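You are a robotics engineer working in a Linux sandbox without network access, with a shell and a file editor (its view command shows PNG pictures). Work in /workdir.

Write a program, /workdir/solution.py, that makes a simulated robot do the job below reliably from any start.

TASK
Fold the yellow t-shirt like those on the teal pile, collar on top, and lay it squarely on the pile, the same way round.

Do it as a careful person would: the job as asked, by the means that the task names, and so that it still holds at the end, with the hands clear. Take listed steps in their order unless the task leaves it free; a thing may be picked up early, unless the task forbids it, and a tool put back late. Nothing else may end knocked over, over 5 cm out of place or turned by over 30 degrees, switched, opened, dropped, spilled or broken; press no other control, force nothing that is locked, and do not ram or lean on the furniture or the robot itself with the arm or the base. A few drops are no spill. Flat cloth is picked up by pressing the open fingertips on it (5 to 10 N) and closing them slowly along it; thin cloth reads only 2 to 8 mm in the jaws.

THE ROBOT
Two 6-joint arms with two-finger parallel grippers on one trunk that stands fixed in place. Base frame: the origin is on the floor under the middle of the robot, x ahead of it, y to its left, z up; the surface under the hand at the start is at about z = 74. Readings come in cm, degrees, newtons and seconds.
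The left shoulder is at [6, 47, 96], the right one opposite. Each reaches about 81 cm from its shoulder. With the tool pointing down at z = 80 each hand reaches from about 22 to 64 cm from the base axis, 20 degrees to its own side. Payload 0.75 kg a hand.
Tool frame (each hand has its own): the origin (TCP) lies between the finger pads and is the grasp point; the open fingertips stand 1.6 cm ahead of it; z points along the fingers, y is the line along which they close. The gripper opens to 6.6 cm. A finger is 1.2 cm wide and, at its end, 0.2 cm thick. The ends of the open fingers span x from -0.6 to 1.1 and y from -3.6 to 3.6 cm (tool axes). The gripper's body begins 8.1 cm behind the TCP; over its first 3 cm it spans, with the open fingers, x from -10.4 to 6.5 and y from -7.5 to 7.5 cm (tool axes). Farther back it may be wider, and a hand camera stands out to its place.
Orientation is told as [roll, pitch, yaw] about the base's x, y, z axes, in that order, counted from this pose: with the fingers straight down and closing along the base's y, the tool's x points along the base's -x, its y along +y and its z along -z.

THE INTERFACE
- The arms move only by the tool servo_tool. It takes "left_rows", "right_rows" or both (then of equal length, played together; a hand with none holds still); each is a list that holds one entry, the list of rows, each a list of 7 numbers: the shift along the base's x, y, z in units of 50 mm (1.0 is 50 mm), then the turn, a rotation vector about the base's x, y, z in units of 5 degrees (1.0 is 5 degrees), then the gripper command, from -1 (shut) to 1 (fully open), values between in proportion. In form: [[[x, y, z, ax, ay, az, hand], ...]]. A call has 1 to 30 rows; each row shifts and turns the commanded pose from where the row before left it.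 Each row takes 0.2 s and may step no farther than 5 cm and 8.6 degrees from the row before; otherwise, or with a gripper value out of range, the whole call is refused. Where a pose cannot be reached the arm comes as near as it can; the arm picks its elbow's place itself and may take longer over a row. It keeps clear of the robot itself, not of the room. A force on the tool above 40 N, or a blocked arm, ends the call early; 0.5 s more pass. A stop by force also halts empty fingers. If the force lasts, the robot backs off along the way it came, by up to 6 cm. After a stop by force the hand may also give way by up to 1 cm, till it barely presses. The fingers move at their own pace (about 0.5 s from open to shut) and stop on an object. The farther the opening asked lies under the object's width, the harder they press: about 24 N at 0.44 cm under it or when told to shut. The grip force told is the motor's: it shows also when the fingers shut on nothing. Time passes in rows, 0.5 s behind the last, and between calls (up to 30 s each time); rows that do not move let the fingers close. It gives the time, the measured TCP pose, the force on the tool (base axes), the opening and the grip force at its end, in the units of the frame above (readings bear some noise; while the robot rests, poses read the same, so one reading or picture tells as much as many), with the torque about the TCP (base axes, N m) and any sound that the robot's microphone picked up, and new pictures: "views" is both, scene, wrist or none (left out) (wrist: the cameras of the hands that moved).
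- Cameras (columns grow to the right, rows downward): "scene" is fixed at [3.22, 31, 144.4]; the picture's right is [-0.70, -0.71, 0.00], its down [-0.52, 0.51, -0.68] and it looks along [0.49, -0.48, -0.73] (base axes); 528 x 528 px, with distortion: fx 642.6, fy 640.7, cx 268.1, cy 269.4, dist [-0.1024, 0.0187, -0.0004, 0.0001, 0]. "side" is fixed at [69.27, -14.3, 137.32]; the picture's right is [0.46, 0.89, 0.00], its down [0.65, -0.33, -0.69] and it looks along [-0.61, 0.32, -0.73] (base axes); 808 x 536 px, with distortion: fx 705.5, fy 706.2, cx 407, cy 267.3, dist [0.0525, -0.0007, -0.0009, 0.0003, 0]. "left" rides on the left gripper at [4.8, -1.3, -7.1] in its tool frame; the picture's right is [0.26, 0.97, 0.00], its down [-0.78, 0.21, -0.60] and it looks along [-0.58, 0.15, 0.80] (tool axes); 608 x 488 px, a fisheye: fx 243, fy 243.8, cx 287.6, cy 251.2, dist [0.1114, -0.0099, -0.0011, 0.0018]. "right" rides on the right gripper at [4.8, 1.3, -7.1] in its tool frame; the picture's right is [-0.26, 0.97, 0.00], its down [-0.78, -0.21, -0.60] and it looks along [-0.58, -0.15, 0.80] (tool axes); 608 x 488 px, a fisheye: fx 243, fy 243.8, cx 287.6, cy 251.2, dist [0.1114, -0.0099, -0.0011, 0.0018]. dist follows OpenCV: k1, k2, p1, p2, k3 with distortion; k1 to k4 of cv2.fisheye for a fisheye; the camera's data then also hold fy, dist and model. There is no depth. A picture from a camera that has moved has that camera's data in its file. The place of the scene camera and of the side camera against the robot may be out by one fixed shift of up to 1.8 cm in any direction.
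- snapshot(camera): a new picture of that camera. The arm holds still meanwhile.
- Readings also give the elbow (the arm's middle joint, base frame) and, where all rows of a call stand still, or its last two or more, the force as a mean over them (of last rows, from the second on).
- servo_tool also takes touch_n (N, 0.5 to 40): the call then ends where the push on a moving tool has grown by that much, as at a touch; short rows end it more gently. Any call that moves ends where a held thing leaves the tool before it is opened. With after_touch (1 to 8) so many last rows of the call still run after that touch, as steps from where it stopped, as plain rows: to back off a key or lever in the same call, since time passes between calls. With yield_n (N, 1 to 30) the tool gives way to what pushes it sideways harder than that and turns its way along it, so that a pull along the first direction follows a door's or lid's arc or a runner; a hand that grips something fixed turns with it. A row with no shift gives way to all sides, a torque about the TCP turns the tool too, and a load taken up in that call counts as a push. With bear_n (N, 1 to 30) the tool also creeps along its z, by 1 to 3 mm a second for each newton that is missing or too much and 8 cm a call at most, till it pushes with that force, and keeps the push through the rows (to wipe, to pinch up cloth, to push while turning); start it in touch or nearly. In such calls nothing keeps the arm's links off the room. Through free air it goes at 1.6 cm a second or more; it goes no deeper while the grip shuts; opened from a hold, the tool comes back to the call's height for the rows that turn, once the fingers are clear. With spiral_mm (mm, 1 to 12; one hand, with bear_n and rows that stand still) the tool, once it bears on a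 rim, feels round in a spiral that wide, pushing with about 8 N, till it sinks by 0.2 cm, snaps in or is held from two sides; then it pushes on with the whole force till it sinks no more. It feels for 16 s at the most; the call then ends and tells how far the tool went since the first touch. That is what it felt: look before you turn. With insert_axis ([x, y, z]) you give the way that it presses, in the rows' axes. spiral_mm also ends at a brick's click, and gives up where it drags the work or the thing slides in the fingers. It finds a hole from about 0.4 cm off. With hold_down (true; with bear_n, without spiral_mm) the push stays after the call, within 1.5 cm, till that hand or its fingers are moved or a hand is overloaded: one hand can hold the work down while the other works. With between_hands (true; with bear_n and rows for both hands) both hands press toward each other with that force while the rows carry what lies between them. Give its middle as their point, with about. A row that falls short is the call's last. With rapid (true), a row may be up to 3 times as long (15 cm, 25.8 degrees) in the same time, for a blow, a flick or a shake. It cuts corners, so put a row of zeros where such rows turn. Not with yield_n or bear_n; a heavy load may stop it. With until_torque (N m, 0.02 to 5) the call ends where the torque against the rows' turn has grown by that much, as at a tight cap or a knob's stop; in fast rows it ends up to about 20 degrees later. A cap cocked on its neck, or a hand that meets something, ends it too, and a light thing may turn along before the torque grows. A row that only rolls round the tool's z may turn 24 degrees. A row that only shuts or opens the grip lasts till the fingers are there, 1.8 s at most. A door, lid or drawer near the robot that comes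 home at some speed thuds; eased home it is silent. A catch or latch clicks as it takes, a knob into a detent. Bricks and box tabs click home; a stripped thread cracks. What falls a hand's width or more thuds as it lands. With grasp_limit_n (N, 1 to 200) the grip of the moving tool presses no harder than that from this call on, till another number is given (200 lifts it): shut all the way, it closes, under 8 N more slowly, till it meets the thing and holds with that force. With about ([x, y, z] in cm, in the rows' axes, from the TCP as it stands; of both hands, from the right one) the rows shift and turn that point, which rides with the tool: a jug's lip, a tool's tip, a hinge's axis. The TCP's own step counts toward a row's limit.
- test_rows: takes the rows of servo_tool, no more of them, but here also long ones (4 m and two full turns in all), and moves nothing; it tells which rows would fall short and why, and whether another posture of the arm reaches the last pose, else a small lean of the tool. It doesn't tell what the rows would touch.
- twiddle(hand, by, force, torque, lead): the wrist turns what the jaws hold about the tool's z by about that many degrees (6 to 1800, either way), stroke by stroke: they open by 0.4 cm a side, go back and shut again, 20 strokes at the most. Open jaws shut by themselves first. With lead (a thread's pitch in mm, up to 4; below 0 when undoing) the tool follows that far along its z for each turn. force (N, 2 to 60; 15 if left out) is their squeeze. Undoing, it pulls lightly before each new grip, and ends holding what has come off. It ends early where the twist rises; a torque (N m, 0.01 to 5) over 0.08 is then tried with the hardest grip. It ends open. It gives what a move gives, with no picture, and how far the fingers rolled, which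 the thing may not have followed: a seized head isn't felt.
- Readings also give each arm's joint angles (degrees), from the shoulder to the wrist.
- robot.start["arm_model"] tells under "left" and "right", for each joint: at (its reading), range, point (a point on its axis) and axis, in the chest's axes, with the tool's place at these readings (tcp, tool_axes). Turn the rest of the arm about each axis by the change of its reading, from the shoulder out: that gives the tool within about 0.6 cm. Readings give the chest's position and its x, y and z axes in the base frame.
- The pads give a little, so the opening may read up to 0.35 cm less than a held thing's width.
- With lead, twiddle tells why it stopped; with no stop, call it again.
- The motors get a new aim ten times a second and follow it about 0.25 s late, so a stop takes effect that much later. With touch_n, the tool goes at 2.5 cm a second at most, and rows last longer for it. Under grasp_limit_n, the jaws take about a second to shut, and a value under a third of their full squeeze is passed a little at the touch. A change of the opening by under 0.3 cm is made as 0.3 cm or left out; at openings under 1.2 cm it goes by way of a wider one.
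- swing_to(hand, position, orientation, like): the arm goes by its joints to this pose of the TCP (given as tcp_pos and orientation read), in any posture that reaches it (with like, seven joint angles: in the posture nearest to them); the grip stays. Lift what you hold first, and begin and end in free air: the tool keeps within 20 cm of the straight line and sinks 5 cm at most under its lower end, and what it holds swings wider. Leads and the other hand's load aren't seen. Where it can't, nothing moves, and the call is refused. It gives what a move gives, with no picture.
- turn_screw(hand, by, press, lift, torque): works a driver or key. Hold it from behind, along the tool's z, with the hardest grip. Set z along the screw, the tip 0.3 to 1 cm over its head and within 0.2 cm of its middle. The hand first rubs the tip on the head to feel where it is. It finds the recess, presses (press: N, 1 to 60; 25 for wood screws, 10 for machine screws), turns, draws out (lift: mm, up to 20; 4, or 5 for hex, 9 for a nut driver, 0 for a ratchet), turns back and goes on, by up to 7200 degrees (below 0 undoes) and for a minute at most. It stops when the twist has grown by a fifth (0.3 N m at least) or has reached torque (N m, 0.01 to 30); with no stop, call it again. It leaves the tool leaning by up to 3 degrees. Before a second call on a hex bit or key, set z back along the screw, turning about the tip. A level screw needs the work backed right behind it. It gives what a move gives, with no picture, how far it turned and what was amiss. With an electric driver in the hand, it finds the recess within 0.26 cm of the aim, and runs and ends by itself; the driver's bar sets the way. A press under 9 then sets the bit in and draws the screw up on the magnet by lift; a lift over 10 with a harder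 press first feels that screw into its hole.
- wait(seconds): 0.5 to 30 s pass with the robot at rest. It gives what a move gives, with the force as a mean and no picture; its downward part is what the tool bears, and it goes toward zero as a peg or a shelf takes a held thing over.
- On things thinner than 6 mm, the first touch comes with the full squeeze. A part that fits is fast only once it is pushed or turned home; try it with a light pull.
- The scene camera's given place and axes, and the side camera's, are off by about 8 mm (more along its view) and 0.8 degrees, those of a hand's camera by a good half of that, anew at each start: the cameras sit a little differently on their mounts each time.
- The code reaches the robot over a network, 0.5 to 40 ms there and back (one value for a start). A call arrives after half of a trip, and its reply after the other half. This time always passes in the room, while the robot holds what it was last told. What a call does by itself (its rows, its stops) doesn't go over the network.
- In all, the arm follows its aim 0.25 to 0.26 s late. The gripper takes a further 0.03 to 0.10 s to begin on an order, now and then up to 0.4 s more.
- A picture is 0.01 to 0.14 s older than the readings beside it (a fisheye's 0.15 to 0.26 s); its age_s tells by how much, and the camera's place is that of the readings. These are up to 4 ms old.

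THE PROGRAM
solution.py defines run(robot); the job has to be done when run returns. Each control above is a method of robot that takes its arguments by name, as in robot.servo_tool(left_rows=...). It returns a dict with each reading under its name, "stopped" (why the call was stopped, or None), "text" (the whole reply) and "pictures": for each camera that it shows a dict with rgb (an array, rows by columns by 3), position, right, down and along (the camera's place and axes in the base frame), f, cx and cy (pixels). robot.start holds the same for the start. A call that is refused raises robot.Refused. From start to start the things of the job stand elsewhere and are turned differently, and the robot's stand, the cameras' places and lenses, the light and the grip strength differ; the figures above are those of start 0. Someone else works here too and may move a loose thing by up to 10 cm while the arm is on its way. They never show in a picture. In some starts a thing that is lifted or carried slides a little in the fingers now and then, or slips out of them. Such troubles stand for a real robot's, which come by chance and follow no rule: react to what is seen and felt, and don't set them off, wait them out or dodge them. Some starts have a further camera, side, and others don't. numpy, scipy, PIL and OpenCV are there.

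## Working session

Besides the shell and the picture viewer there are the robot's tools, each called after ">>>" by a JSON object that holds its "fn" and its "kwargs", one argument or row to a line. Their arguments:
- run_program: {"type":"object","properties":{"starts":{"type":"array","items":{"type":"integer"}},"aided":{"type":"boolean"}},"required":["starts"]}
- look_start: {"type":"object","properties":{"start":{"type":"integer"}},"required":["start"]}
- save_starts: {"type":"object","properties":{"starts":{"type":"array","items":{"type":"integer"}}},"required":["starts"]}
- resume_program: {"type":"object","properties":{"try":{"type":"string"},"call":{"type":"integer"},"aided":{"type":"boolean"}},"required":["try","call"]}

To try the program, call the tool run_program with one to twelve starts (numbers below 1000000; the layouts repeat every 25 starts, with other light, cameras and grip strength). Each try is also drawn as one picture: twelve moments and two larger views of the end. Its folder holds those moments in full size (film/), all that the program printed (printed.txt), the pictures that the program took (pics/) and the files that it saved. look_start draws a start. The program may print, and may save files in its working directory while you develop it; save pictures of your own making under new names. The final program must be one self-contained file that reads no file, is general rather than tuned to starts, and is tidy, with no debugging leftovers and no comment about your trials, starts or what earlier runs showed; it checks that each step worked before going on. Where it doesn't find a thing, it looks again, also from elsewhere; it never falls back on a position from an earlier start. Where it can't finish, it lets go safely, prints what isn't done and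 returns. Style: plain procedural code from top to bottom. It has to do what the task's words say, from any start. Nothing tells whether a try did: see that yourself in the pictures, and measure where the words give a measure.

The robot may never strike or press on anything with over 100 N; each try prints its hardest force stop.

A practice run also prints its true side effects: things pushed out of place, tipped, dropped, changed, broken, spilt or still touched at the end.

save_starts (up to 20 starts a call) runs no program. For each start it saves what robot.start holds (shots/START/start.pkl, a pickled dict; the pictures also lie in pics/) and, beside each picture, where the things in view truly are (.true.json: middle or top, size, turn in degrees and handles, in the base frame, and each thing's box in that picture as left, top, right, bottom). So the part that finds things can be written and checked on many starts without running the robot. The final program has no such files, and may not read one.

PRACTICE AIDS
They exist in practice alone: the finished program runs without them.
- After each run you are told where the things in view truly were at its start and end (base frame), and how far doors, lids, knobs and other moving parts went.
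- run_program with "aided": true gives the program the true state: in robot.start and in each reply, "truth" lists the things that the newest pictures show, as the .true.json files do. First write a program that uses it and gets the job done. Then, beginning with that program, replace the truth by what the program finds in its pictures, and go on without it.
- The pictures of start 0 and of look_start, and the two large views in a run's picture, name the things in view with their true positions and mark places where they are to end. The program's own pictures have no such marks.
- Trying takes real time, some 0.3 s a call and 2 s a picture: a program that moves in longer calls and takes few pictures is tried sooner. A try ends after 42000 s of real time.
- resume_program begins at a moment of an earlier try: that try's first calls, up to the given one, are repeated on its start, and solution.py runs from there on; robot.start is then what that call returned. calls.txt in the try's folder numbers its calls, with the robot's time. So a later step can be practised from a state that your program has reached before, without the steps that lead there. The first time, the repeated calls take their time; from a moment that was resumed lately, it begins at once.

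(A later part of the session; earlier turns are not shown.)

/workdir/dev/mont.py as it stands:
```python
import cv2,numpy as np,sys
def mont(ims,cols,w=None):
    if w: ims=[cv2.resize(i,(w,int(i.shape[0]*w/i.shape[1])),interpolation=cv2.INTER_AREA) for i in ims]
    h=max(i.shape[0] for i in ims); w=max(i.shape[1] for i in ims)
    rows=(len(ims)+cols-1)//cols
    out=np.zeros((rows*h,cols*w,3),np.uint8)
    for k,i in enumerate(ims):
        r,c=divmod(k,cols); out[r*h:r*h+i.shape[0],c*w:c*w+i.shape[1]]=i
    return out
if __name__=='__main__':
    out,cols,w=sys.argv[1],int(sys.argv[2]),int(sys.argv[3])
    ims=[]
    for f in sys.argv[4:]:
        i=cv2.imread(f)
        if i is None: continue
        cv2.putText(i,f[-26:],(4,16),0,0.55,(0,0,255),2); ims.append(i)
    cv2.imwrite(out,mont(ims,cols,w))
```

>>> {"fn": "run_program", "kwargs": {
  "starts": [4,20,21,9,1,24,15,17],
  "aided": true
}}

```text
start 4: the program ran to its end; ended at 112 s after 92 calls; force stops 0; side effects: none; picture: runs/021_start4/film.png
truly, at the start (base frame, cm): yellow t-shirt middle [42.1, 5.8, 74.2], its own corners (two of the hem, then the upper outer ends) [[18.8, -10.7, 74.2], [19.1, 22.6, 74.2], [53.8, 30.9, 74.3], [53.4, -19.5, 74.3]], the middle of its top edge [62.4, 5.6, 74.2], 100% lying open; folded teal t-shirt middle [35.4, -31.5, 77.1], turned -99.0 degrees; folded teal t-shirt middle [36.3, -33.0, 75.0], turned -101.0 degrees
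truly, at the end (base frame, cm): yellow t-shirt middle [38.0, -2.7, 75.5], its own corners (two of the hem, then the upper outer ends) [[27.7, -8.0, 74.9], [27.2, 2.1, 74.9], [37.7, 6.8, 74.1], [37.2, -6.1, 75.6]], the middle of its top edge [26.8, -2.6, 75.4], 32% lying open; folded teal t-shirt middle [35.4, -31.5, 77.1], turned -99.0 degrees; folded teal t-shirt middle [36.3, -33.0, 75.0], turned -101.0 degrees

start 20: the program ran to its end; ended at 130 s after 109 calls; force stops 0; side effects: none; picture: runs/021_start20/film.png
truly, at the start (base frame, cm): yellow t-shirt middle [43.5, 4.5, 74.2], its own corners (two of the hem, then the upper outer ends) [[20.2, -11.9, 74.2], [20.5, 21.4, 74.2], [55.3, 29.6, 74.3], [54.7, -20.9, 74.3]], the middle of its top edge [63.8, 4.3, 74.2], 100% lying open
truly, at the end (base frame, cm): yellow t-shirt middle [40.3, -0.7, 75.2], its own corners (two of the hem, then the upper outer ends) [[29.1, -3.3, 75.2], [29.3, 1.4, 74.9], [42.1, 12.4, 74.1], [41.0, -5.1, 75.0]], the middle of its top edge [29.4, -1.6, 76.1], 33% lying open; folded teal t-shirt middle [50.8, -39.5, 77.1], turned -69.0 degrees; folded teal t-shirt middle [52.1, -39.7, 75.0], turned -71.0 degrees

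start 21: the program ran to its end; ended at 122 s after 102 calls; force stops 0; side effects: none; picture: runs/021_start21/film.png
truly, at the start (base frame, cm): yellow t-shirt middle [43.9, 4.4, 74.2], its own corners (two of the hem, then the upper outer ends) [[19.0, -9.5, 74.2], [22.8, 23.6, 74.2], [58.2, 28.2, 74.3], [52.4, -22.0, 74.3]], the middle of its top edge [64.1, 2.1, 74.2], 100% lying open; folded teal t-shirt middle [35.8, -42.1, 77.1], turned -80.0 degrees; folded teal t-shirt middle [37.2, -42.0, 75.0], turned -82.0 degrees
truly, at the end (base frame, cm): yellow t-shirt middle [40.3, 0.1, 75.3], its own corners (two of the hem, then the upper outer ends) [[28.2, -6.2, 75.5], [27.6, 4.7, 75.1], [43.7, 15.6, 74.1], [41.1, -4.3, 74.9]], the middle of its top edge [30.6, -0.1, 75.8], 35% lying open; folded teal t-shirt middle [35.8, -42.1, 77.1], turned -80.0 degrees; folded teal t-shirt middle [37.2, -42.0, 75.0], turned -82.0 degrees

start 9: the program ran to its end; ended at 131 s after 109 calls; force stops 0; side effects: none; picture: runs/021_start9/film.png
truly, at the start (base frame, cm): yellow t-shirt middle [43.0, 3.5, 74.2], its own corners (two of the hem, then the upper outer ends) [[18.3, -10.8, 74.2], [21.6, 22.4, 74.2], [56.9, 27.5, 74.3], [52.0, -22.7, 74.3]], the middle of its top edge [63.2, 1.6, 74.2], 100% lying open; folded teal t-shirt middle [46.7, -40.4, 77.1], turned -61.0 degrees; folded teal t-shirt middle [47.9, -40.9, 75.0], turned -63.0 degrees
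truly, at the end (base frame, cm): yellow t-shirt middle [38.0, -0.1, 75.2], its own corners (two of the hem, then the upper outer ends) [[26.5, -4.1, 75.2], [25.1, 2.3, 75.6], [38.4, 7.0, 74.9], [37.7, -9.7, 74.1]], the middle of its top edge [28.2, -0.2, 76.1], 37% lying open; folded teal t-shirt middle [46.7, -40.4, 77.1], turned -61.0 degrees; folded teal t-shirt middle [47.9, -40.9, 75.0], turned -63.0 degrees

start 1: the program ran to its end; ended at 133 s after 109 calls; force stops 0; side effects: none; picture: runs/021_start1/film.png
truly, at the start (base frame, cm): yellow t-shirt middle [42.6, 10.3, 74.2], its own corners (two of the hem, then the upper outer ends) [[18.4, -4.8, 74.2], [20.6, 28.4, 74.2], [55.7, 34.7, 74.3], [52.4, -15.7, 74.3]], the middle of its top edge [62.8, 8.9, 74.2], 100% lying open; folded teal t-shirt middle [49.2, -30.9, 77.1], turned -86.0 degrees; folded teal t-shirt middle [50.6, -31.5, 75.0], turned -89.0 degrees
truly, at the end (base frame, cm): yellow t-shirt middle [39.4, 0.3, 75.3], its own corners (two of the hem, then the upper outer ends) [[27.9, -3.7, 75.1], [27.7, 1.1, 75.6], [37.5, 4.1, 75.0], [39.3, -7.3, 75.4]], the middle of its top edge [30.0, -1.1, 75.3], 31% lying open; folded teal t-shirt middle [49.2, -30.9, 77.1], turned -86.0 degrees; folded teal t-shirt middle [50.6, -31.5, 75.0], turned -89.0 degrees

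start 24: the program ran to its end; ended at 129 s after 109 calls; force stops 0; side effects: none; picture: runs/021_start24/film.png
truly, at the start (base frame, cm): yellow t-shirt middle [42.9, 7.4, 74.2], its own corners (two of the hem, then the upper outer ends) [[20.0, -9.6, 74.2], [19.5, 23.7, 74.2], [54.0, 32.8, 74.3], [54.8, -17.6, 74.3]], the middle of its top edge [63.2, 7.7, 74.2], 100% lying open; folded teal t-shirt middle [35.1, -33.6, 77.1], turned -118.0 degrees; folded teal t-shirt middle [35.5, -34.3, 75.0], turned -120.0 degrees
truly, at the end (base frame, cm): yellow t-shirt middle [39.2, -1.7, 75.5], its own corners (two of the hem, then the upper outer ends) [[27.4, -3.9, 74.9], [26.4, 2.4, 75.9], [35.9, 5.4, 75.8], [44.1, -11.4, 74.1]], the middle of its top edge [29.7, -3.1, 75.8], 32% lying open; folded teal t-shirt middle [35.1, -33.6, 77.1], turned -118.0 degrees; folded teal t-shirt middle [35.5, -34.3, 75.0], turned -120.0 degrees

start 15: the program ran to its end; ended at 113 s after 92 calls; force stops 3, the hardest at 50 N; side effects: none; picture: runs/021_start15/film.png
truly, at the start (base frame, cm): yellow t-shirt middle [42.1, -0.4, 74.2], its own corners (two of the hem, then the upper outer ends) [[20.0, -18.4, 74.2], [18.0, 14.9, 74.2], [52.1, 25.5, 74.3], [55.1, -24.9, 74.3]], the middle of its top edge [62.4, 0.8, 74.2], 100% lying open; folded teal t-shirt middle [36.6, -46.7, 77.1], turned -110.0 degrees; folded teal t-shirt middle [37.2, -47.5, 75.0], turned -112.0 degrees
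truly, at the end (base frame, cm): yellow t-shirt middle [41.6, 2.3, 74.5], its own corners (two of the hem, then the upper outer ends) [[20.3, -6.7, 75.8], [18.1, 13.5, 74.2], [50.6, 25.7, 74.3], [53.7, 2.9, 75.2]], the middle of its top edge [61.7, 1.5, 74.2], 79% lying open; stand mixer middle [80.0, 53.0, 105.2], turned 90.0 degrees

start 17: the program ran to its end; ended at 165 s after 138 calls; force stops 0; side effects: none; picture: runs/021_start17/film.png
truly, at the start (base frame, cm): yellow t-shirt middle [42.1, -3.5, 74.2], its own corners (two of the hem, then the upper outer ends) [[19.9, -21.3, 74.2], [18.1, 11.9, 74.2], [52.2, 22.3, 74.3], [54.7, -28.0, 74.2]], the middle of its top edge [62.4, -2.4, 74.2], 100% lying open; folded teal t-shirt middle [44.9, -43.3, 77.1], turned -116.0 degrees; folded teal t-shirt middle [45.4, -44.0, 75.0], turned -118.0 degrees
truly, at the end (base frame, cm): yellow t-shirt middle [43.0, -5.2, 74.7], its own corners (two of the hem, then the upper outer ends) [[21.9, -4.2, 74.9], [24.3, 14.3, 75.5], [50.2, -10.7, 76.0], [54.0, -6.6, 75.5]], the middle of its top edge [62.3, -9.5, 74.2], 63% lying open; folded teal t-shirt middle [44.9, -43.3, 77.1], turned -116.0 degrees; folded teal t-shirt middle [45.4, -44.0, 75.0], turned -118.0 degrees
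```

```bash
cd /workdir; for s in 4 20 21 9 1 24 15 17; do echo "== $s"; grep -h -E "^calib|FIT|HELD|HEM|TROUBLE|TEXT" runs/021_start$s/log.txt | cut -c1-170 | head -18; done; python3 dev/mont.py /tmp/m.png 3 560 $(for s in 4 20 21 9 1 24; do echo runs/021_start$s/packet.png; done); python3 dev/mont.py /tmp/m2.png 7 280 $(for s in 4 20 21 9 1 24 17; do echo runs/021_start$s/top2.png; done)
```

```text
== 4
calib [19.21  6.89 -0.34] [0.99 0.98] 0.9181536122736479
FIT  [19.2   6.77 -0.22] {} 1.5
HELD True {'right': 0.43, 'left': 0.23}
FIT top1 [18.63  5.81 -0.59] {-1: array([7.86, 8.9 , 8.97])} 2.1
FIT  [20.18 -3.74  2.77] {-1: array([8.92, 9.22, 8.14])} 1.6
HELD False {'left': 0.39, 'right': 0.0}
FIT  [19.66 -3.    2.72] {-1: array([9.11, 9.51, 7.44])} 2.3
HELD True {'left': 0.47, 'right': 0.2}
FIT top2 [18.04 -2.32  3.06] {-1: array([7.92, 9.33, 8.06]), 1: array([ 8.35,  9.22, 10.02])} 3.8
HELD True {'left': 0.43, 'right': 0.43}
HEM [27.84 -2.52  6.86] from [18.04 -2.32  3.06]
== 20
calib [19.91  4.91 -0.5 ] [0.99 0.99] 0.8518724042710388
FIT  [19.93  4.83 -0.52] {} 1.6
HELD True {'right': 0.41, 'left': 0.3}
FIT top1 [19.42  3.7  -0.3 ] {-1: array([8.86, 9.09, 9.54])} 2.2
FIT  [20.35 -3.96  4.8 ] {-1: array([9.28, 9.72, 8.82])} 1.1
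HELD False {'left': 0.41, 'right': 0.0}
FIT  [19.65 -3.46  5.65] {-1: array([ 9.05, 10.22,  8.25])} 1.8
HELD True {'left': 0.33, 'right': 0.18}
FIT top2 [20.   -2.45  5.77] {-1: array([9.32, 9.46, 8.6 ]), 1: array([10.47,  8.27,  9.09])} 6.2
HELD False {'left': 0.0, 'right': 0.15}
FIT top3 [20.05 -3.07  7.07] {-1: array([8.97, 9.25, 8.54]), 1: array([10.37,  8.42,  8.62])} 6.0
HELD True {'left': 0.33, 'right': 0.33}
HEM [28.2  -1.99  7.22] from [20.05 -3.07  7.07]
== 21
calib [20.94  7.37 -6.85] [0.99 0.98] 0.8795356302876307
FIT  [21.06  7.16 -6.55] {} 1.3
HELD True {'right': 0.44, 'left': 0.16}
FIT top1 [20.36  6.2  -6.5 ] {-1: array([10.2 ,  9.02,  9.2 ])} 2.1
FIT  [19.94 -3.61  4.07] {-1: array([10.62,  9.61,  8.99])} 1.0
HELD False {'left': 0.37, 'right': 0.0}
FIT  [19.5  -3.01  4.4 ] {-1: array([10.53,  9.79,  8.26])} 1.2
HELD False {'left': 0.41, 'right': 0.0}
FIT  [18.83 -2.52  5.16] {-1: array([10.16,  9.97,  7.6 ])} 1.8
HELD True {'left': 0.46, 'right': 0.21}
FIT top2 [19.67 -1.46  5.53] {-1: array([11.04,  9.73,  7.89]), 1: array([ 9.61,  9.64, 10.09])} 4.3
HELD True {'left': 0.23, 'right': 0.3}
HEM [28.02 -0.72  4.95] from [19.67 -1.46  5.53]
== 9
calib [20.45  4.85 -7.06] [0.99 0.98] 0.8004421536330077
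FIT  [20.25  4.78 -7.08] {} 1.8
HELD True {'right': 0.18, 'left': 0.14}
FIT top1 [20.01  3.66 -6.59] {-1: array([ 9.51,  8.75, 11.69])} 2.3
FIT  [20.11 -3.72  3.52] {-1: array([10.56,  9.29, 11.01])} 1.2
HELD False {'left': 0.46, 'right': 0.0}
FIT  [19.77 -3.12  4.1 ] {-1: array([10.58,  9.21, 10.39])} 1.9
HELD True {'left': 0.35, 'right': 0.25}
FIT top2 [19.39 -2.55  5.24] {-1: array([10.17,  9.01, 10.44]), 1: array([9.89, 8.12, 9.14])} 5.6
HELD False {'left': 0.0, 'right': 0.18}
   TEXT 82 2 stopped in row 1 (left hand): the held thing left the tool; the commanded pose is now the measured one stopped in row 1 (left hand): the held thing left the 
FIT top3 [19.82 -2.56  5.36] {-1: array([ 9.83,  9.06, 11.46]), 1: array([9.73, 8.4 , 9.39])} 4.7
HELD True {'left': 0.44, 'right': 0.25}
HEM [25.08 -2.3   4.64] from [19.82 -2.56  5.36]
== 1
calib [19.38 11.91 -3.82] [0.99 0.99] 1.0234219628805534
FIT  [19.57 12.02 -4.18] {} 1.4
HELD True {'right': 0.3, 'left': 0.18}
FIT top1 [19.35 10.48 -2.65] {-1: array([9.1 , 8.08, 8.42])} 3.2
FIT  [19.78 -3.98  3.86] {-1: array([ 9.62,  9.24, 10.2 ])} 2.9
   TEXT 53 2 stopped in row 1 (right hand): the arm was blocked (arm near the robot's body); the commanded pose is now the measured one stops so far: 1 / stopped in row 1
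HELD False {'left': 0.44, 'right': 0.0}
   TEXT 54 2 None stops so far: 1
   TEXT 55 7 None stops so far: 1
   TEXT 56 2 None stops so far: 1
FIT  [19.23 -3.07  4.18] {-1: array([ 9.47,  9.98, 10.01])} 3.7
   TEXT 59 5 None stops so far: 1
   TEXT 60 2 None stops so far: 1
   TEXT 61 5 None stops so far: 1
   TEXT 62 7 None stops so far: 1
   TEXT 63 2 None stops so far: 1
HELD True {'left': 0.33, 'right': 0.18}
   TEXT 64 13 None stops so far: 1
== 24
calib [19.41  7.41  0.75] [0.99 0.99] 0.8602519083069422
FIT  [19.34  7.28  0.8 ] {} 0.8
HELD True {'right': 0.32, 'left': 0.21}
FIT top1 [19.08  5.98  1.22] {-1: array([8.9 , 8.93, 9.31])} 1.9
FIT  [19.92 -3.49  2.58] {-1: array([9.24, 9.18, 9.21])} 1.6
HELD False {'left': 0.23, 'right': 0.0}
FIT  [19.29 -3.23  3.34] {-1: array([9.23, 9.84, 9.08])} 1.6
HELD True {'left': 0.23, 'right': 0.19}
FIT top2 [17.84 -2.19  4.26] {-1: array([8.84, 9.86, 9.72]), 1: array([ 9.1,  9. , 10.2])} 3.8
HELD False {'left': 0.0, 'right': 0.21}
FIT top3 [20.4  -2.29  6.06] {-1: array([ 9.31, 10.37,  9.93]), 1: array([ 9.68,  8.89, 10.45])} 3.0
HELD True {'left': 0.17, 'right': 0.23}
HEM [26.01 -1.7   4.83] from [20.4  -2.29  6.06]
== 15
calib [19.81 -1.61  2.56] [0.99 0.98] 0.9827136824769496
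FIT  [21.16  4.25 -7.27] {} 1.9
HELD True {'right': 0.34, 'left': 0.15}
FIT top1 [20.7   3.87 -8.68] {-1: array([10.11,  9.31,  9.4 ])} 2.1
FIT  [19.87 -2.74  0.83] {-1: array([10.27,  9.74,  9.28])} 1.2
HELD False {'left': 0.42, 'right': 0.04}
FIT  [18.94 -2.13  1.03] {-1: array([10.74, 10.15,  9.24])} 1.0
HELD False {'left': 0.42, 'right': 0.0}
FIT  [19.05 -2.45  4.02] {-1: array([10.92,  9.97,  9.24])} 1.6
   TEXT 76 5 stopped in row 5 (left hand): the force on the tool passed its limit at 40 N (the readings are from after the stop); the commanded pose is now the measured o
   TEXT 77 6 stopped in row 6 (left hand): the force on the tool passed its limit at 42 N (the readings are from after the stop); the commanded pose is now the measured o
   TEXT 78 5 None stops so far: 2, the hardest at 42 N
   TEXT 79 7 None stops so far: 2, the hardest at 42 N
   TEXT 80 2 None stops so far: 2, the hardest at 42 N
HELD False {'left': 0.0, 'right': 0.0}
   TEXT 81 3 None stops so far: 2, the hardest at 42 N
   TEXT 82 7 None stops so far: 2, the hardest at 42 N
   TEXT 83 2 None stops so far: 2, the hardest at 42 N
== 17
calib [19.62 -5.34  2.99] [0.99 0.98] 0.9599676010254329
FIT  [ 22.79   4.07 -13.74] {} 1.2
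HELD True {'right': 0.26, 'left': 0.22}
FIT top1 [ 22.72   3.49 -13.82] {-1: array([ 9.24,  9.34, 10.27])} 2.4
FIT  [20.58 -3.   -7.13] {-1: array([10.  ,  9.1 ,  8.55])} 4.7
HELD True {'left': 0.45, 'right': 0.1}
FIT top2 [ 22.28   0.59 -12.37] {-1: array([11.87, 10.11, 10.15]), 1: array([13.49,  9.67,  9.31])} 3.0
HELD False {'left': 0.0, 'right': 0.13}
FIT top3 [ 22.15   0.13 -11.9 ] {-1: array([11.76, 10.09, 11.23]), 1: array([14.16,  9.88,  9.45])} 2.8
HELD False {'left': 0.0, 'right': 0.26}
FIT top4 [ 22.08  -0.26 -11.68] {-1: array([11.2 , 10.19, 11.97]), 1: array([14.35, 10.21,  8.91])} 2.1
HELD False {'left': 0.0, 'right': 0.38}
FIT top5 [ 22.14  -0.62 -11.21] {-1: array([10.86, 10.81, 11.55]), 1: array([14.35, 10.17,  8.34])} 1.8
HELD False {'left': 0.0, 'right': 0.29}
TROUBLE the shoulders could not be picked up
```

View /tmp/m.png

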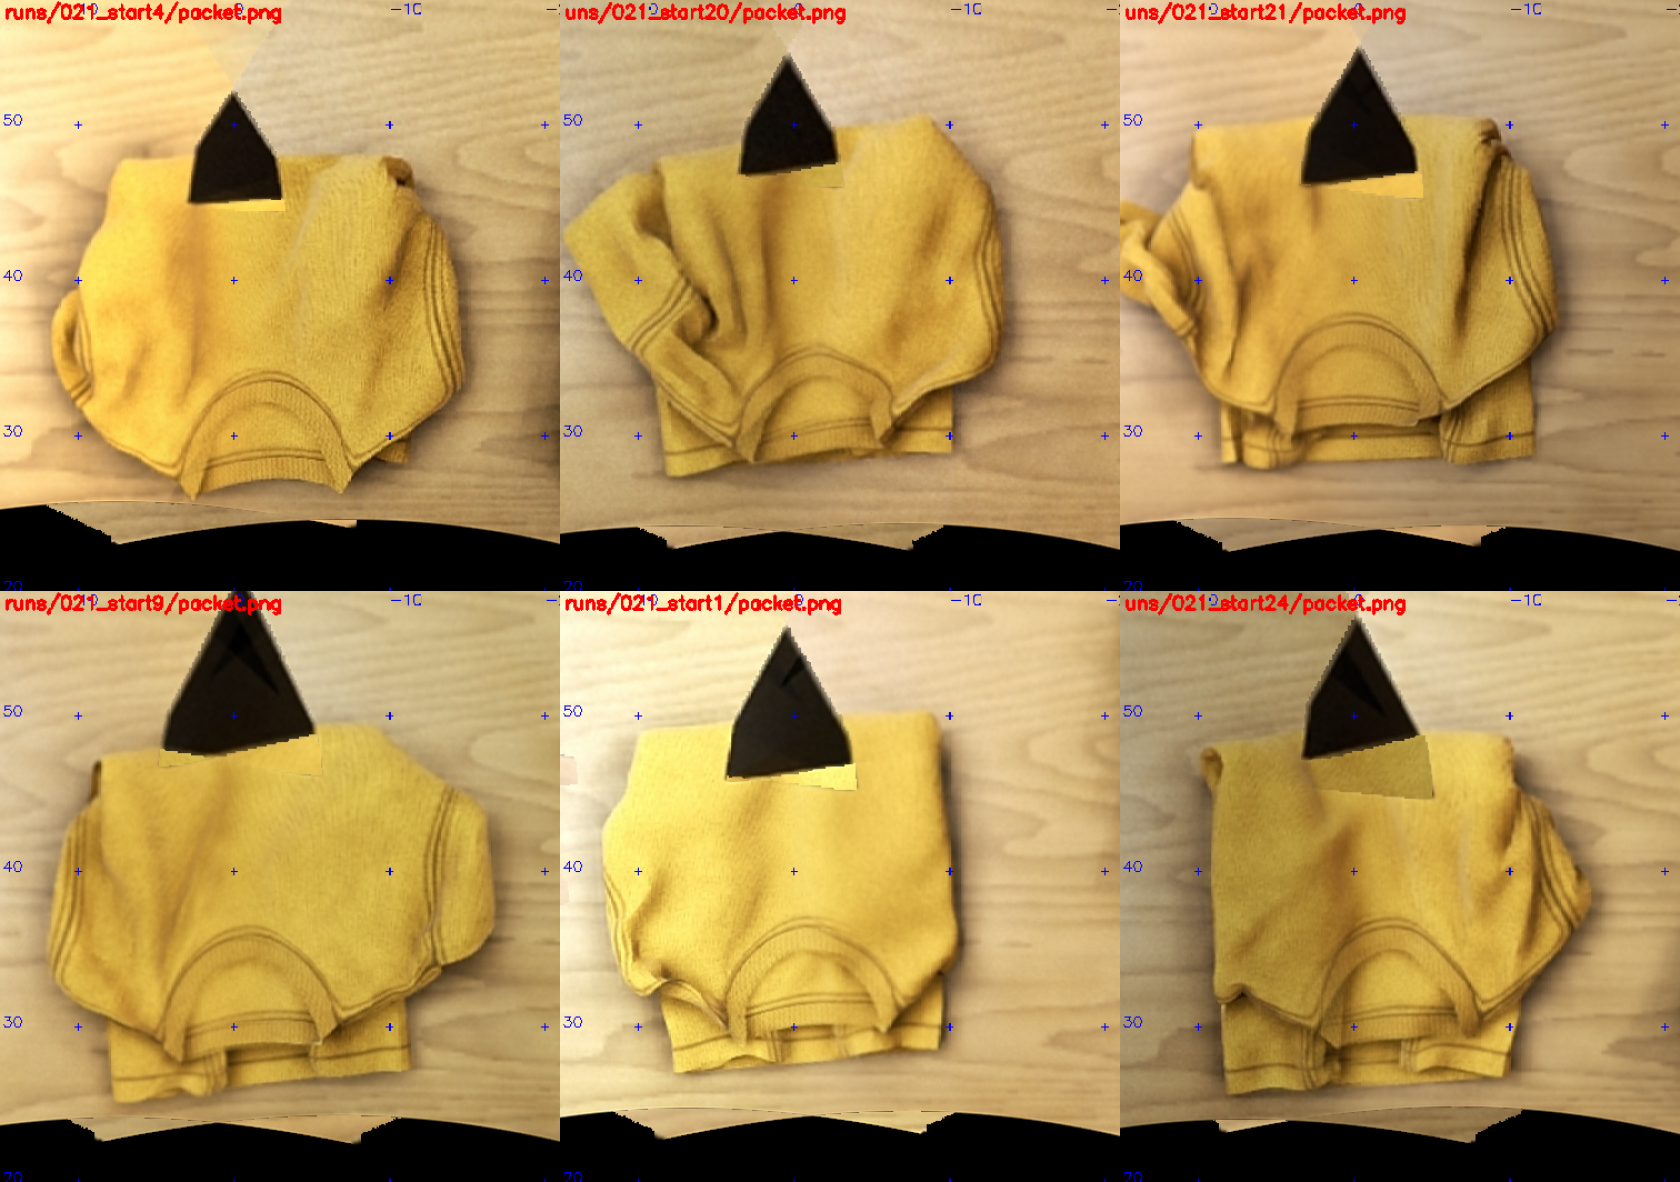

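View /tmp/m2.png

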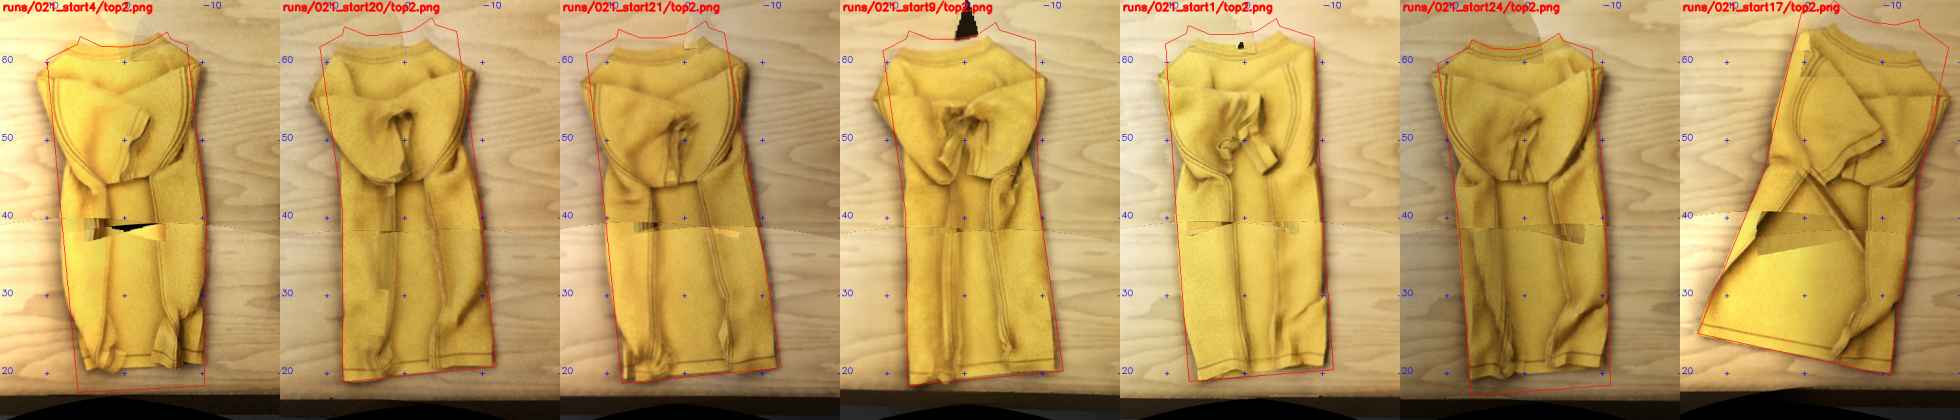

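```bash
cd /workdir; for s in 4 20 24 1; do echo "== $s"; grep -E "^#(2[0-7]|4[0-9]|5[0-5]) |HELD|FIT" runs/021_start$s/log.txt | cut -c1-170 | sed -n '2,100p' | grep -E "\[ ?2[0-9]\.|HELD|FIT" | head -24; done
```

```text
== 4
#20 t=19.2 real=29 l [ 22.7  -9.2  90.   45.  -25.    0.    3.6] d=[ 0.   0.2 -0.7] F=[-2.9, 7.4, -0.4] o=3.59 g=0.1 
FIT  [19.2   6.77 -0.22] {} 1.5
#23 t=20.6 real=32 l [ 22.7  -9.3  76.2  45.  -25.    0.    3.5] d=[-0.2  0.1  0.1] F=[0.2, -2.2, 1.5] o=3.59 g=0.0 
#24 t=21.6 real=40 l [ 22.7  -9.3  74.4  45.  -25.    0.    3.5] d=[ 0.1 -0.2  0.2] F=[-1.7, 4.7, 2.1] o=3.59 g=0.1 
#25 t=23.1 real=78 l [ 22.7  -9.3  74.4  45.  -25.    0.    3.5] d=[ 0.2 -0.3 -0.2] F=[-3.4, 8.1, 8.6] o=3.63 g=1.1 bear
#26 t=25.0 real=133 l [ 22.7  -9.3  74.4  45.  -25.    0.    3.5] d=[-0.4  0.3 -0.2] F=[7.1, -11.0, 8.4] o=0.23 g=32.2 bear
#27 t=25.9 real=159 l [ 22.3  -9.   77.5  45.  -25.    0.    0. ] d=[-0.6  1.2 -1.3] F=[-0.2, 1.6, -2.8] o=0.23 g=32.5 
HELD True {'right': 0.43, 'left': 0.23}
FIT top1 [18.63  5.81 -0.59] {-1: array([7.86, 8.9 , 8.97])} 2.1
#40 t=44.5 real=349 l [ 27.6   0.2  76.2 -85.    8.    0.    0. ] d=[-0.3  0.3 -0. ] F=[0.6, -1.6, 1.4] o=0.0 g=25.3 
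#41 t=45.4 real=372 l [ 27.6   0.2  74.4 -85.    8.    0.    0. ] d=[ 0.  -0.4  0.3] F=[-1.6, 5.2, 5.0] o=0.0 g=25.1 
#42 t=46.9 real=417 l [ 27.6   0.2  74.4 -85.    8.    0.    0. ] d=[ 0.1 -0.4  0.3] F=[-1.7, 5.4, 6.2] o=0.0 g=24.7 bear
#43 t=49.2 real=482 l [ 27.6   0.2  74.4 -85.    8.    0.    0. ] d=[ 2.9 -9.5  0.1] F=[-4.2, 10.7, 7.1] o=0.0 g=25.0 bear
#46 t=57.3 real=522 r [ 22.7  12.4  90.  -45.  -25.    0.    3.7] d=[-0.2 -0.1 -0.3] F=[-4.2, -9.0, -0.8] o=3.71 g=0.1 
FIT  [20.18 -3.74  2.77] {-1: array([8.92, 9.22, 8.14])} 1.6
#49 t=58.9 real=526 r [ 22.7  12.5  76.2 -45.  -25.    0.    3.7] d=[ 0.1 -0.5 -0.3] F=[1.2, 1.9, 2.2] o=3.71 g=0.1 
#50 t=59.8 real=534 r [ 22.7  12.5  74.4 -45.  -25.    0.    3.7] d=[0.1 0.2 0.4] F=[-3.5, -7.5, 2.1] o=3.71 g=0.2 
#51 t=61.3 real=584 r [ 22.7  12.5  74.4 -45.  -25.    0.    3.7] d=[ 0.2  0.6 -0.2] F=[-3.0, -8.9, 7.8] o=3.71 g=0.3 bear
#52 t=63.3 real=649 r [ 22.7  12.5  74.4 -45.  -25.    0.    3.7] d=[-0.7 -0.2 -0.3] F=[4.3, 9.3, 8.5] o=0.0 g=25.1 bear
#53 t=64.2 real=672 r [ 22.   12.3  77.5 -45.  -25.    0.    0. ] d=[-0.7 -1.2 -1.6] F=[0.5, -0.3, -2.3] o=0.0 g=25.2 
HELD False {'left': 0.39, 'right': 0.0}
#54 t=65.1 real=693 r [ 22.7  12.5  75.4 -45.  -25.    0.    0. ] d=[0.1 0.3 0.8] F=[-3.5, -8.1, 1.8] o=0.0 g=24.7 
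#55 t=67.4 real=725 r [ 22.7  12.5  87.  -45.  -25.    0.    2.6] d=[ 0.   0.2 -0.7] F=[-1.2, -0.1, -2.4] o=2.65 g=0.0 
FIT  [19.66 -3.    2.72] {-1: array([9.11, 9.51, 7.44])} 2.3
== 20
#20 t=19.8 real=29 l [ 22.7 -11.2  90.   45.  -25.    0.    3.6] d=[ 0.2  0.1 -0.3] F=[-3.1, 8.5, -1.0] o=3.51 g=0.1 
FIT  [19.93  4.83 -0.52] {} 1.6
#23 t=21.3 real=32 l [ 22.7 -11.3  76.2  45.  -25.    0.    3.6] d=[-0.4  0.4 -0.2] F=[-0.3, -1.9, 1.5] o=3.51 g=0.1 
#24 t=22.2 real=44 l [ 22.7 -11.3  74.4  45.  -25.    0.    3.6] d=[-0.  -0.2  0.3] F=[-3.6, 7.5, 2.7] o=3.51 g=0.1 
#25 t=23.8 real=82 l [ 22.7 -11.3  74.4  45.  -25.    0.    3.6] d=[ 0.3 -0.7  0.3] F=[-3.6, 7.6, 9.3] o=3.55 g=0.6 bear
#26 t=25.7 real=138 l [ 22.7 -11.3  74.4  45.  -25.    0.    3.6] d=[-0.5  0.3  0.3] F=[5.0, -9.4, 9.6] o=0.3 g=10.2 bear
#27 t=26.6 real=167 l [ 22.2 -11.   77.5  45.  -25.    0.    0. ] d=[-0.5  0.9 -1.5] F=[1.0, -1.1, -3.1] o=0.3 g=11.0 
HELD True {'right': 0.41, 'left': 0.3}
FIT top1 [19.42  3.7  -0.3 ] {-1: array([8.86, 9.09, 9.54])} 2.2
#40 t=45.2 real=347 l [ 28.4  -1.8  76.2 -85.    8.    0.    0. ] d=[-0.2  0.3 -0. ] F=[-0.4, -1.5, 1.8] o=0.0 g=25.4 
#41 t=46.1 real=376 l [ 28.4  -1.8  74.4 -85.    8.    0.    0. ] d=[ 0.3 -0.5  0.5] F=[-3.1, 5.5, 6.7] o=0.0 g=25.5 
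#42 t=47.6 real=420 l [ 28.4  -1.8  74.4 -85.    8.    0.    0. ] d=[ 0.3 -0.6  0.5] F=[-1.1, 3.3, 5.8] o=0.0 g=25.9 bear
#43 t=49.6 real=470 l [ 28.4  -1.8  74.4 -85.    8.    0.    0. ] d=[ 1.8 -7.3  0.4] F=[-3.6, 9.3, 6.6] o=0.0 g=25.7 bear
#46 t=57.2 real=501 r [ 22.7  12.5  90.  -45.  -25.    0.    3.7] d=[-0.2 -0.4 -0.9] F=[-1.8, -7.0, -0.5] o=3.7 g=0.1 
FIT  [20.35 -3.96  4.8 ] {-1: array([9.28, 9.72, 8.82])} 1.1
#49 t=58.8 real=505 r [ 22.7  12.4  76.2 -45.  -25.    0.    3.9] d=[ 0.1 -0.   0.3] F=[1.7, 3.1, 1.1] o=3.7 g=0.0 
#50 t=59.8 real=516 r [ 22.7  12.4  74.4 -45.  -25.    0.    3.9] d=[-0.1  0.1  0.1] F=[-4.5, -9.6, 3.6] o=3.7 g=0.1 
#51 t=61.3 real=554 r [ 22.7  12.4  74.4 -45.  -25.    0.    3.9] d=[-0.1  0.5  0. ] F=[-4.5, -10.7, 8.4] o=3.74 g=0.5 bear
#52 t=63.2 real=608 r [ 22.7  12.4  74.4 -45.  -25.    0.    3.9] d=[-1.1 -0.5 -0.1] F=[5.3, 11.5, 8.2] o=0.0 g=25.8 bear
#53 t=64.2 real=639 r [ 21.6  11.9  77.5 -45.  -25.    0.    0. ] d=[-0.5 -1.1 -1.7] F=[-1.3, -1.6, -3.3] o=0.0 g=25.5 
HELD False {'left': 0.41, 'right': 0.0}
#54 t=65.1 real=660 r [ 22.7  12.4  75.4 -45.  -25.    0.    0. ] d=[-0.1  0.1  0.9] F=[-4.0, -9.2, 0.1] o=0.0 g=25.8 
#55 t=67.4 real=692 r [ 22.7  12.4  87.  -45.  -25.    0.    2.6] d=[ 0.2  0.1 -0.9] F=[4.1, 9.9, -1.7] o=2.55 g=0.0 
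FIT  [19.65 -3.46  5.65] {-1: array([ 9.05, 10.22,  8.25])} 1.8
== 24
#20 t=18.6 real=29 l [ 22.7  -8.7  90.   45.  -25.    0.    3.5] d=[ 0.3 -0.2 -0.5] F=[-3.7, 8.4, -0.5] o=3.51 g=0.1 
FIT  [19.34  7.28  0.8 ] {} 0.8
#23 t=20.0 real=33 l [ 22.7  -8.9  76.2  45.  -25.    0.    3.5] d=[-0.3  0.2  0. ] F=[0.4, -1.4, 1.5] o=3.51 g=0.0 
#24 t=20.9 real=45 l [ 22.7  -8.9  74.4  45.  -25.    0.    3.5] d=[ 0.1 -0.2  0.4] F=[-4.1, 7.2, 5.9] o=3.53 g=0.7 
#25 t=22.5 real=79 l [ 22.7  -8.9  74.4  45.  -25.    0.    3.5] d=[ 0.3 -0.5  0.5] F=[-2.8, 6.0, 8.7] o=3.53 g=0.9 bear
#26 t=24.4 real=127 l [ 22.7  -8.9  74.4  45.  -25.    0.    3.5] d=[-0.4  0.5  0.5] F=[4.0, -7.9, 9.0] o=0.21 g=28.0 bear
#27 t=25.5 real=158 l [ 22.3  -8.4  77.5  45.  -25.    0.    0. ] d=[-0.5  1.1 -1.3] F=[0.2, -1.0, -2.9] o=0.21 g=28.1 
HELD True {'right': 0.32, 'left': 0.21}
FIT top1 [19.08  5.98  1.22] {-1: array([8.9 , 8.93, 9.31])} 1.9
#40 t=44.2 real=342 l [ 28.2   0.7  76.2 -85.    7.5   0.    0. ] d=[-0.1  0.3 -0.1] F=[-0.6, -0.9, 1.7] o=0.0 g=22.3 
#41 t=45.1 real=369 l [ 28.2   0.7  74.4 -85.    7.5   0.    0. ] d=[ 0.1 -0.3  0.5] F=[-3.6, 6.7, 8.3] o=0.0 g=21.9 
#42 t=46.7 real=407 l [ 28.2   0.7  74.4 -85.    7.5   0.    0. ] d=[ 0.1 -0.3  0.5] F=[-2.3, 4.4, 6.6] o=0.0 g=22.2 bear
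#43 t=49.0 real=469 l [ 28.2   0.7  74.4 -85.    7.5   0.    0. ] d=[ 1.9 -9.9  0.6] F=[-3.6, 10.9, 6.2] o=0.0 g=22.0 bear
#46 t=56.7 real=501 r [ 22.7  12.5  90.  -45.  -25.    0.    3.7] d=[ 0.2 -0.3 -0.9] F=[-0.6, -1.5, 1.3] o=3.7 g=0.0 
FIT  [19.92 -3.49  2.58] {-1: array([9.24, 9.18, 9.21])} 1.6
#49 t=58.2 real=504 r [ 22.7  12.8  76.2 -45.  -27.    0.    3.7] d=[-0.2 -0.1  0.5] F=[-0.1, -0.2, 0.5] o=3.7 g=0.0 
#50 t=59.1 real=515 r [ 22.7  12.8  74.4 -45.  -27.    0.    3.7] d=[-0.1 -0.1 -0. ] F=[-4.3, -9.2, 2.5] o=3.7 g=0.1 
#51 t=60.6 real=556 r [ 22.7  12.8  74.4 -45.  -27.    0.    3.7] d=[-0.   0.3 -0.3] F=[-3.7, -8.9, 8.1] o=3.72 g=0.4 bear
#52 t=62.6 real=611 r [ 22.7  12.8  74.4 -45.  -27.    0.    3.7] d=[-0.7 -0.6 -0.4] F=[4.2, 9.8, 8.0] o=0.0 g=21.4 bear
#53 t=63.5 real=633 r [ 22.   12.3  77.5 -45.  -27.    0.    0. ] d=[-0.6 -1.  -1.3] F=[1.2, -0.3, -3.2] o=0.0 g=21.3 
HELD False {'left': 0.23, 'right': 0.0}
#54 t=64.4 real=651 r [ 22.7  12.8  75.4 -45.  -27.    0.    0. ] d=[-0.2  0.1  0.5] F=[-4.5, -10.5, 0.6] o=0.0 g=21.1 
#55 t=66.7 real=681 r [ 22.7  12.8  87.  -45.  -27.    0.    2.6] d=[ 0.2  0.1 -0.8] F=[-0.9, -1.5, -2.4] o=2.65 g=0.1 
FIT  [19.29 -3.23  3.34] {-1: array([9.23, 9.84, 9.08])} 1.6
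== 1
#20 t=19.8 real=31 l [ 22.7  -4.5  90.   45.  -25.    0.    3.8] d=[ 0.   0.1 -0.5] F=[-2.6, 5.7, -0.7] o=3.77 g=0.1 
FIT  [19.57 12.02 -4.18] {} 1.4
#23 t=21.3 real=34 l [ 22.7  -4.5  76.2  45.  -25.    0.    3.8] d=[-0.3  0.1  0.2] F=[0.5, -1.4, 1.5] o=3.77 g=0.1 
#24 t=22.3 real=45 l [ 22.7  -4.5  74.4  45.  -25.    0.    3.8] d=[-0.1 -0.1  0.1] F=[-2.8, 5.3, 6.0] o=3.81 g=0.1 
#25 t=23.8 real=81 l [ 22.7  -4.5  74.4  45.  -25.    0.    3.8] d=[-0.  -0.2  0.1] F=[-2.8, 8.0, 9.1] o=3.81 g=0.9 bear
#26 t=25.7 real=133 l [ 22.7  -4.5  74.4  45.  -25.    0.    3.8] d=[-0.6  0.6  0.1] F=[4.9, -7.7, 8.1] o=0.18 g=33.5 bear
#27 t=27.2 real=172 l [ 22.1  -3.8  77.5  45.  -25.    0.    0. ] d=[-0.4  0.9 -0.7] F=[0.3, -0.4, -2.9] o=0.18 g=32.7 
HELD True {'right': 0.3, 'left': 0.18}
FIT top1 [19.35 10.48 -2.65] {-1: array([9.1 , 8.08, 8.42])} 3.2
#40 t=46.7 real=401 l [ 28.1   4.6  76.2 -85.    8.    0.    0. ] d=[-0.5  0.6 -0.3] F=[1.2, -1.9, 1.7] o=0.0 g=25.9 
#41 t=47.7 real=426 l [ 28.1   4.6  74.4 -85.    8.    0.    0. ] d=[ 0.1 -0.4  0.4] F=[-1.9, 3.9, 4.0] o=0.0 g=25.8 
#42 t=49.2 real=470 l [ 28.1   4.6  74.4 -85.    8.    0.    0. ] d=[ 0.1 -0.5  0.3] F=[-3.8, 5.0, 6.8] o=0.0 g=25.8 bear
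#43 t=52.1 real=557 l [ 28.1   4.6  74.4 -85.    8.    0.    0. ] d=[  2.6 -14.    0.2] F=[-3.7, 10.6, 6.6] o=0.0 g=25.9 bear
#46 t=60.3 real=612 r [ 22.7  12.5  90.  -45.  -25.    0.    3.7] d=[-0.  -0.5 -0.8] F=[-3.8, -9.8, 0.4] o=3.66 g=0.0 
FIT  [19.78 -3.98  3.86] {-1: array([ 9.62,  9.24, 10.2 ])} 2.9
#49 t=61.9 real=616 r [ 22.7  12.5  76.2 -45.  -25.    0.    3.8] d=[ 0.2 -0.3  0.3] F=[1.5, 2.9, 1.2] o=3.66 g=0.0 
#50 t=62.9 real=626 r [ 22.7  12.5  74.4 -45.  -25.    0.    3.8] d=[0.1 0.3 0.2] F=[-5.5, -11.6, 1.8] o=3.66 g=0.4 
#51 t=64.4 real=662 r [ 22.7  12.5  74.4 -45.  -25.    0.    3.8] d=[0.2 0.7 0.3] F=[-1.4, -6.2, 7.3] o=3.7 g=0.9 bear
#52 t=66.3 real=709 r [ 22.7  12.5  74.4 -45.  -25.    0.    3.8] d=[-0.8 -0.2  0.2] F=[5.9, 10.8, 9.3] o=0.0 g=25.4 bear
#53 t=66.9 real=723 r [ 21.9  12.3  74.7 -45.  -25.    0.    0. ] d=[0. 0. 0.] F=[-3.6, -7.9, 1.3] o=0.0 g=25.4 
HELD False {'left': 0.44, 'right': 0.0}
#54 t=67.8 real=747 r [ 22.7  12.5  75.4 -45.  -25.    0.    0. ] d=[-0.4 -0.2 -0.8] F=[-5.9, -10.0, 5.5] o=0.0 g=25.4 
#55 t=69.9 real=777 r [ 22.7  12.5  87.  -45.  -25.    0.    2.6] d=[ 0.7  0.  -0.9] F=[4.9, 12.4, -0.8] o=2.63 g=0.0 
FIT  [19.23 -3.07  4.18] {-1: array([ 9.47,  9.98, 10.01])} 3.7
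```

```bash
cd /workdir && sed -n 44,56p runs/021_start4/calls.txt | cut -c1-250; ls runs/021_start4/pics | head -60 | tr '\n' ' '; cat runs/021_start4/pics/$(ls runs/021_start4/pics | grep json | sed -n 22p)
```

```text
44 50.8 s servo_tool
45 53.9 s servo_tool
46 57.3 s servo_tool
47 57.3 s snapshot
48 57.4 s snapshot
49 58.9 s servo_tool
50 59.8 s servo_tool
51 61.3 s servo_tool
52 63.3 s servo_tool
53 64.2 s servo_tool
54 65.1 s servo_tool
55 67.4 s servo_tool
56 68.4 s servo_tool
000_left.json 000_left.png 000_right.json 000_right.png 000_scene.json 000_scene.png 000_side.json 000_side.png 002_left.json 002_left.png 003_right.json 003_right.png 005_left.json 005_left.png 006_right.json 006_right.png 009_left.json 009_left.png 010_right.json 010_right.png 012_left.json 012_left.png 013_right.json 013_right.png 016_left.json 016_left.png 017_right.json 017_right.png 019_left.json 019_left.png 020_right.json 020_right.png 024_right.json 024_right.png 025_left.json 025_left.png 039_left.json 039_left.png 040_right.json 040_right.png 042_left.json 042_left.png 043_right.json 043_right.png 056_left.json 056_left.png 057_right.json 057_right.png 068_left.json 068_left.png 069_right.json 069_right.png 083_left.json 083_left.png 084_right.json 084_right.png 086_left.json 086_left.png 087_right.json 087_right.png {"position": [43.81, -11.99, 104.09], "right": [0.0742, 0.9967, -0.0335], "down": [0.7029, -0.0284, 0.7108], "along": [0.7075, -0.0762, -0.7027], "f": 243.0, "cx": 287.6, "cy": 251.2, "fy": 243.8, "dist": [0.1114, -0.0099, -0.0011, 0.0018], "model": "fisheye", "age_s": 0.235}
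```

```bash
cd /workdir && ls runs/020_start1/pics | grep png | tr '\n' ' '; python3 - <<'E'
import cv2,glob,numpy as np
rows=[]
for s in (1,8,9,4):
    L=sorted(glob.glob(f'runs/020_start{s}/pics/*_left.png')); R=sorted(glob.glob(f'runs/020_start{s}/pics/*_right.png'))
    ims=[cv2.imread(f) for f in (L[8],L[9],L[10],R[8],R[9],R[10])]
    rows.append(np.hstack([cv2.resize(i[130:330,180:400],None,fx=1.5,fy=1.5,interpolation=cv2.INTER_CUBIC) for i in ims]))
cv2.imwrite('/tmp/m.png',np.vstack(rows))
E
```

```text
000_left.png 000_right.png 000_scene.png 000_side.png 002_left.png 003_right.png 005_left.png 006_right.png 009_left.png 010_right.png 012_left.png 013_right.png 016_left.png 017_right.png 019_left.png 020_right.png 023_right.png 024_left.png 028_right.png 029_left.png 033_right.png 034_left.png 038_left.png 039_right.png 042_left.png 043_right.png 046_left.png 047_right.png 048_scene.png 059_left.png 060_right.png 068_left.png 069_right.png 073_left.png 074_right.png 082_right.png 083_left.png 087_left.png 088_right.png 090_left.png 091_right.png 092_scene.png 
```

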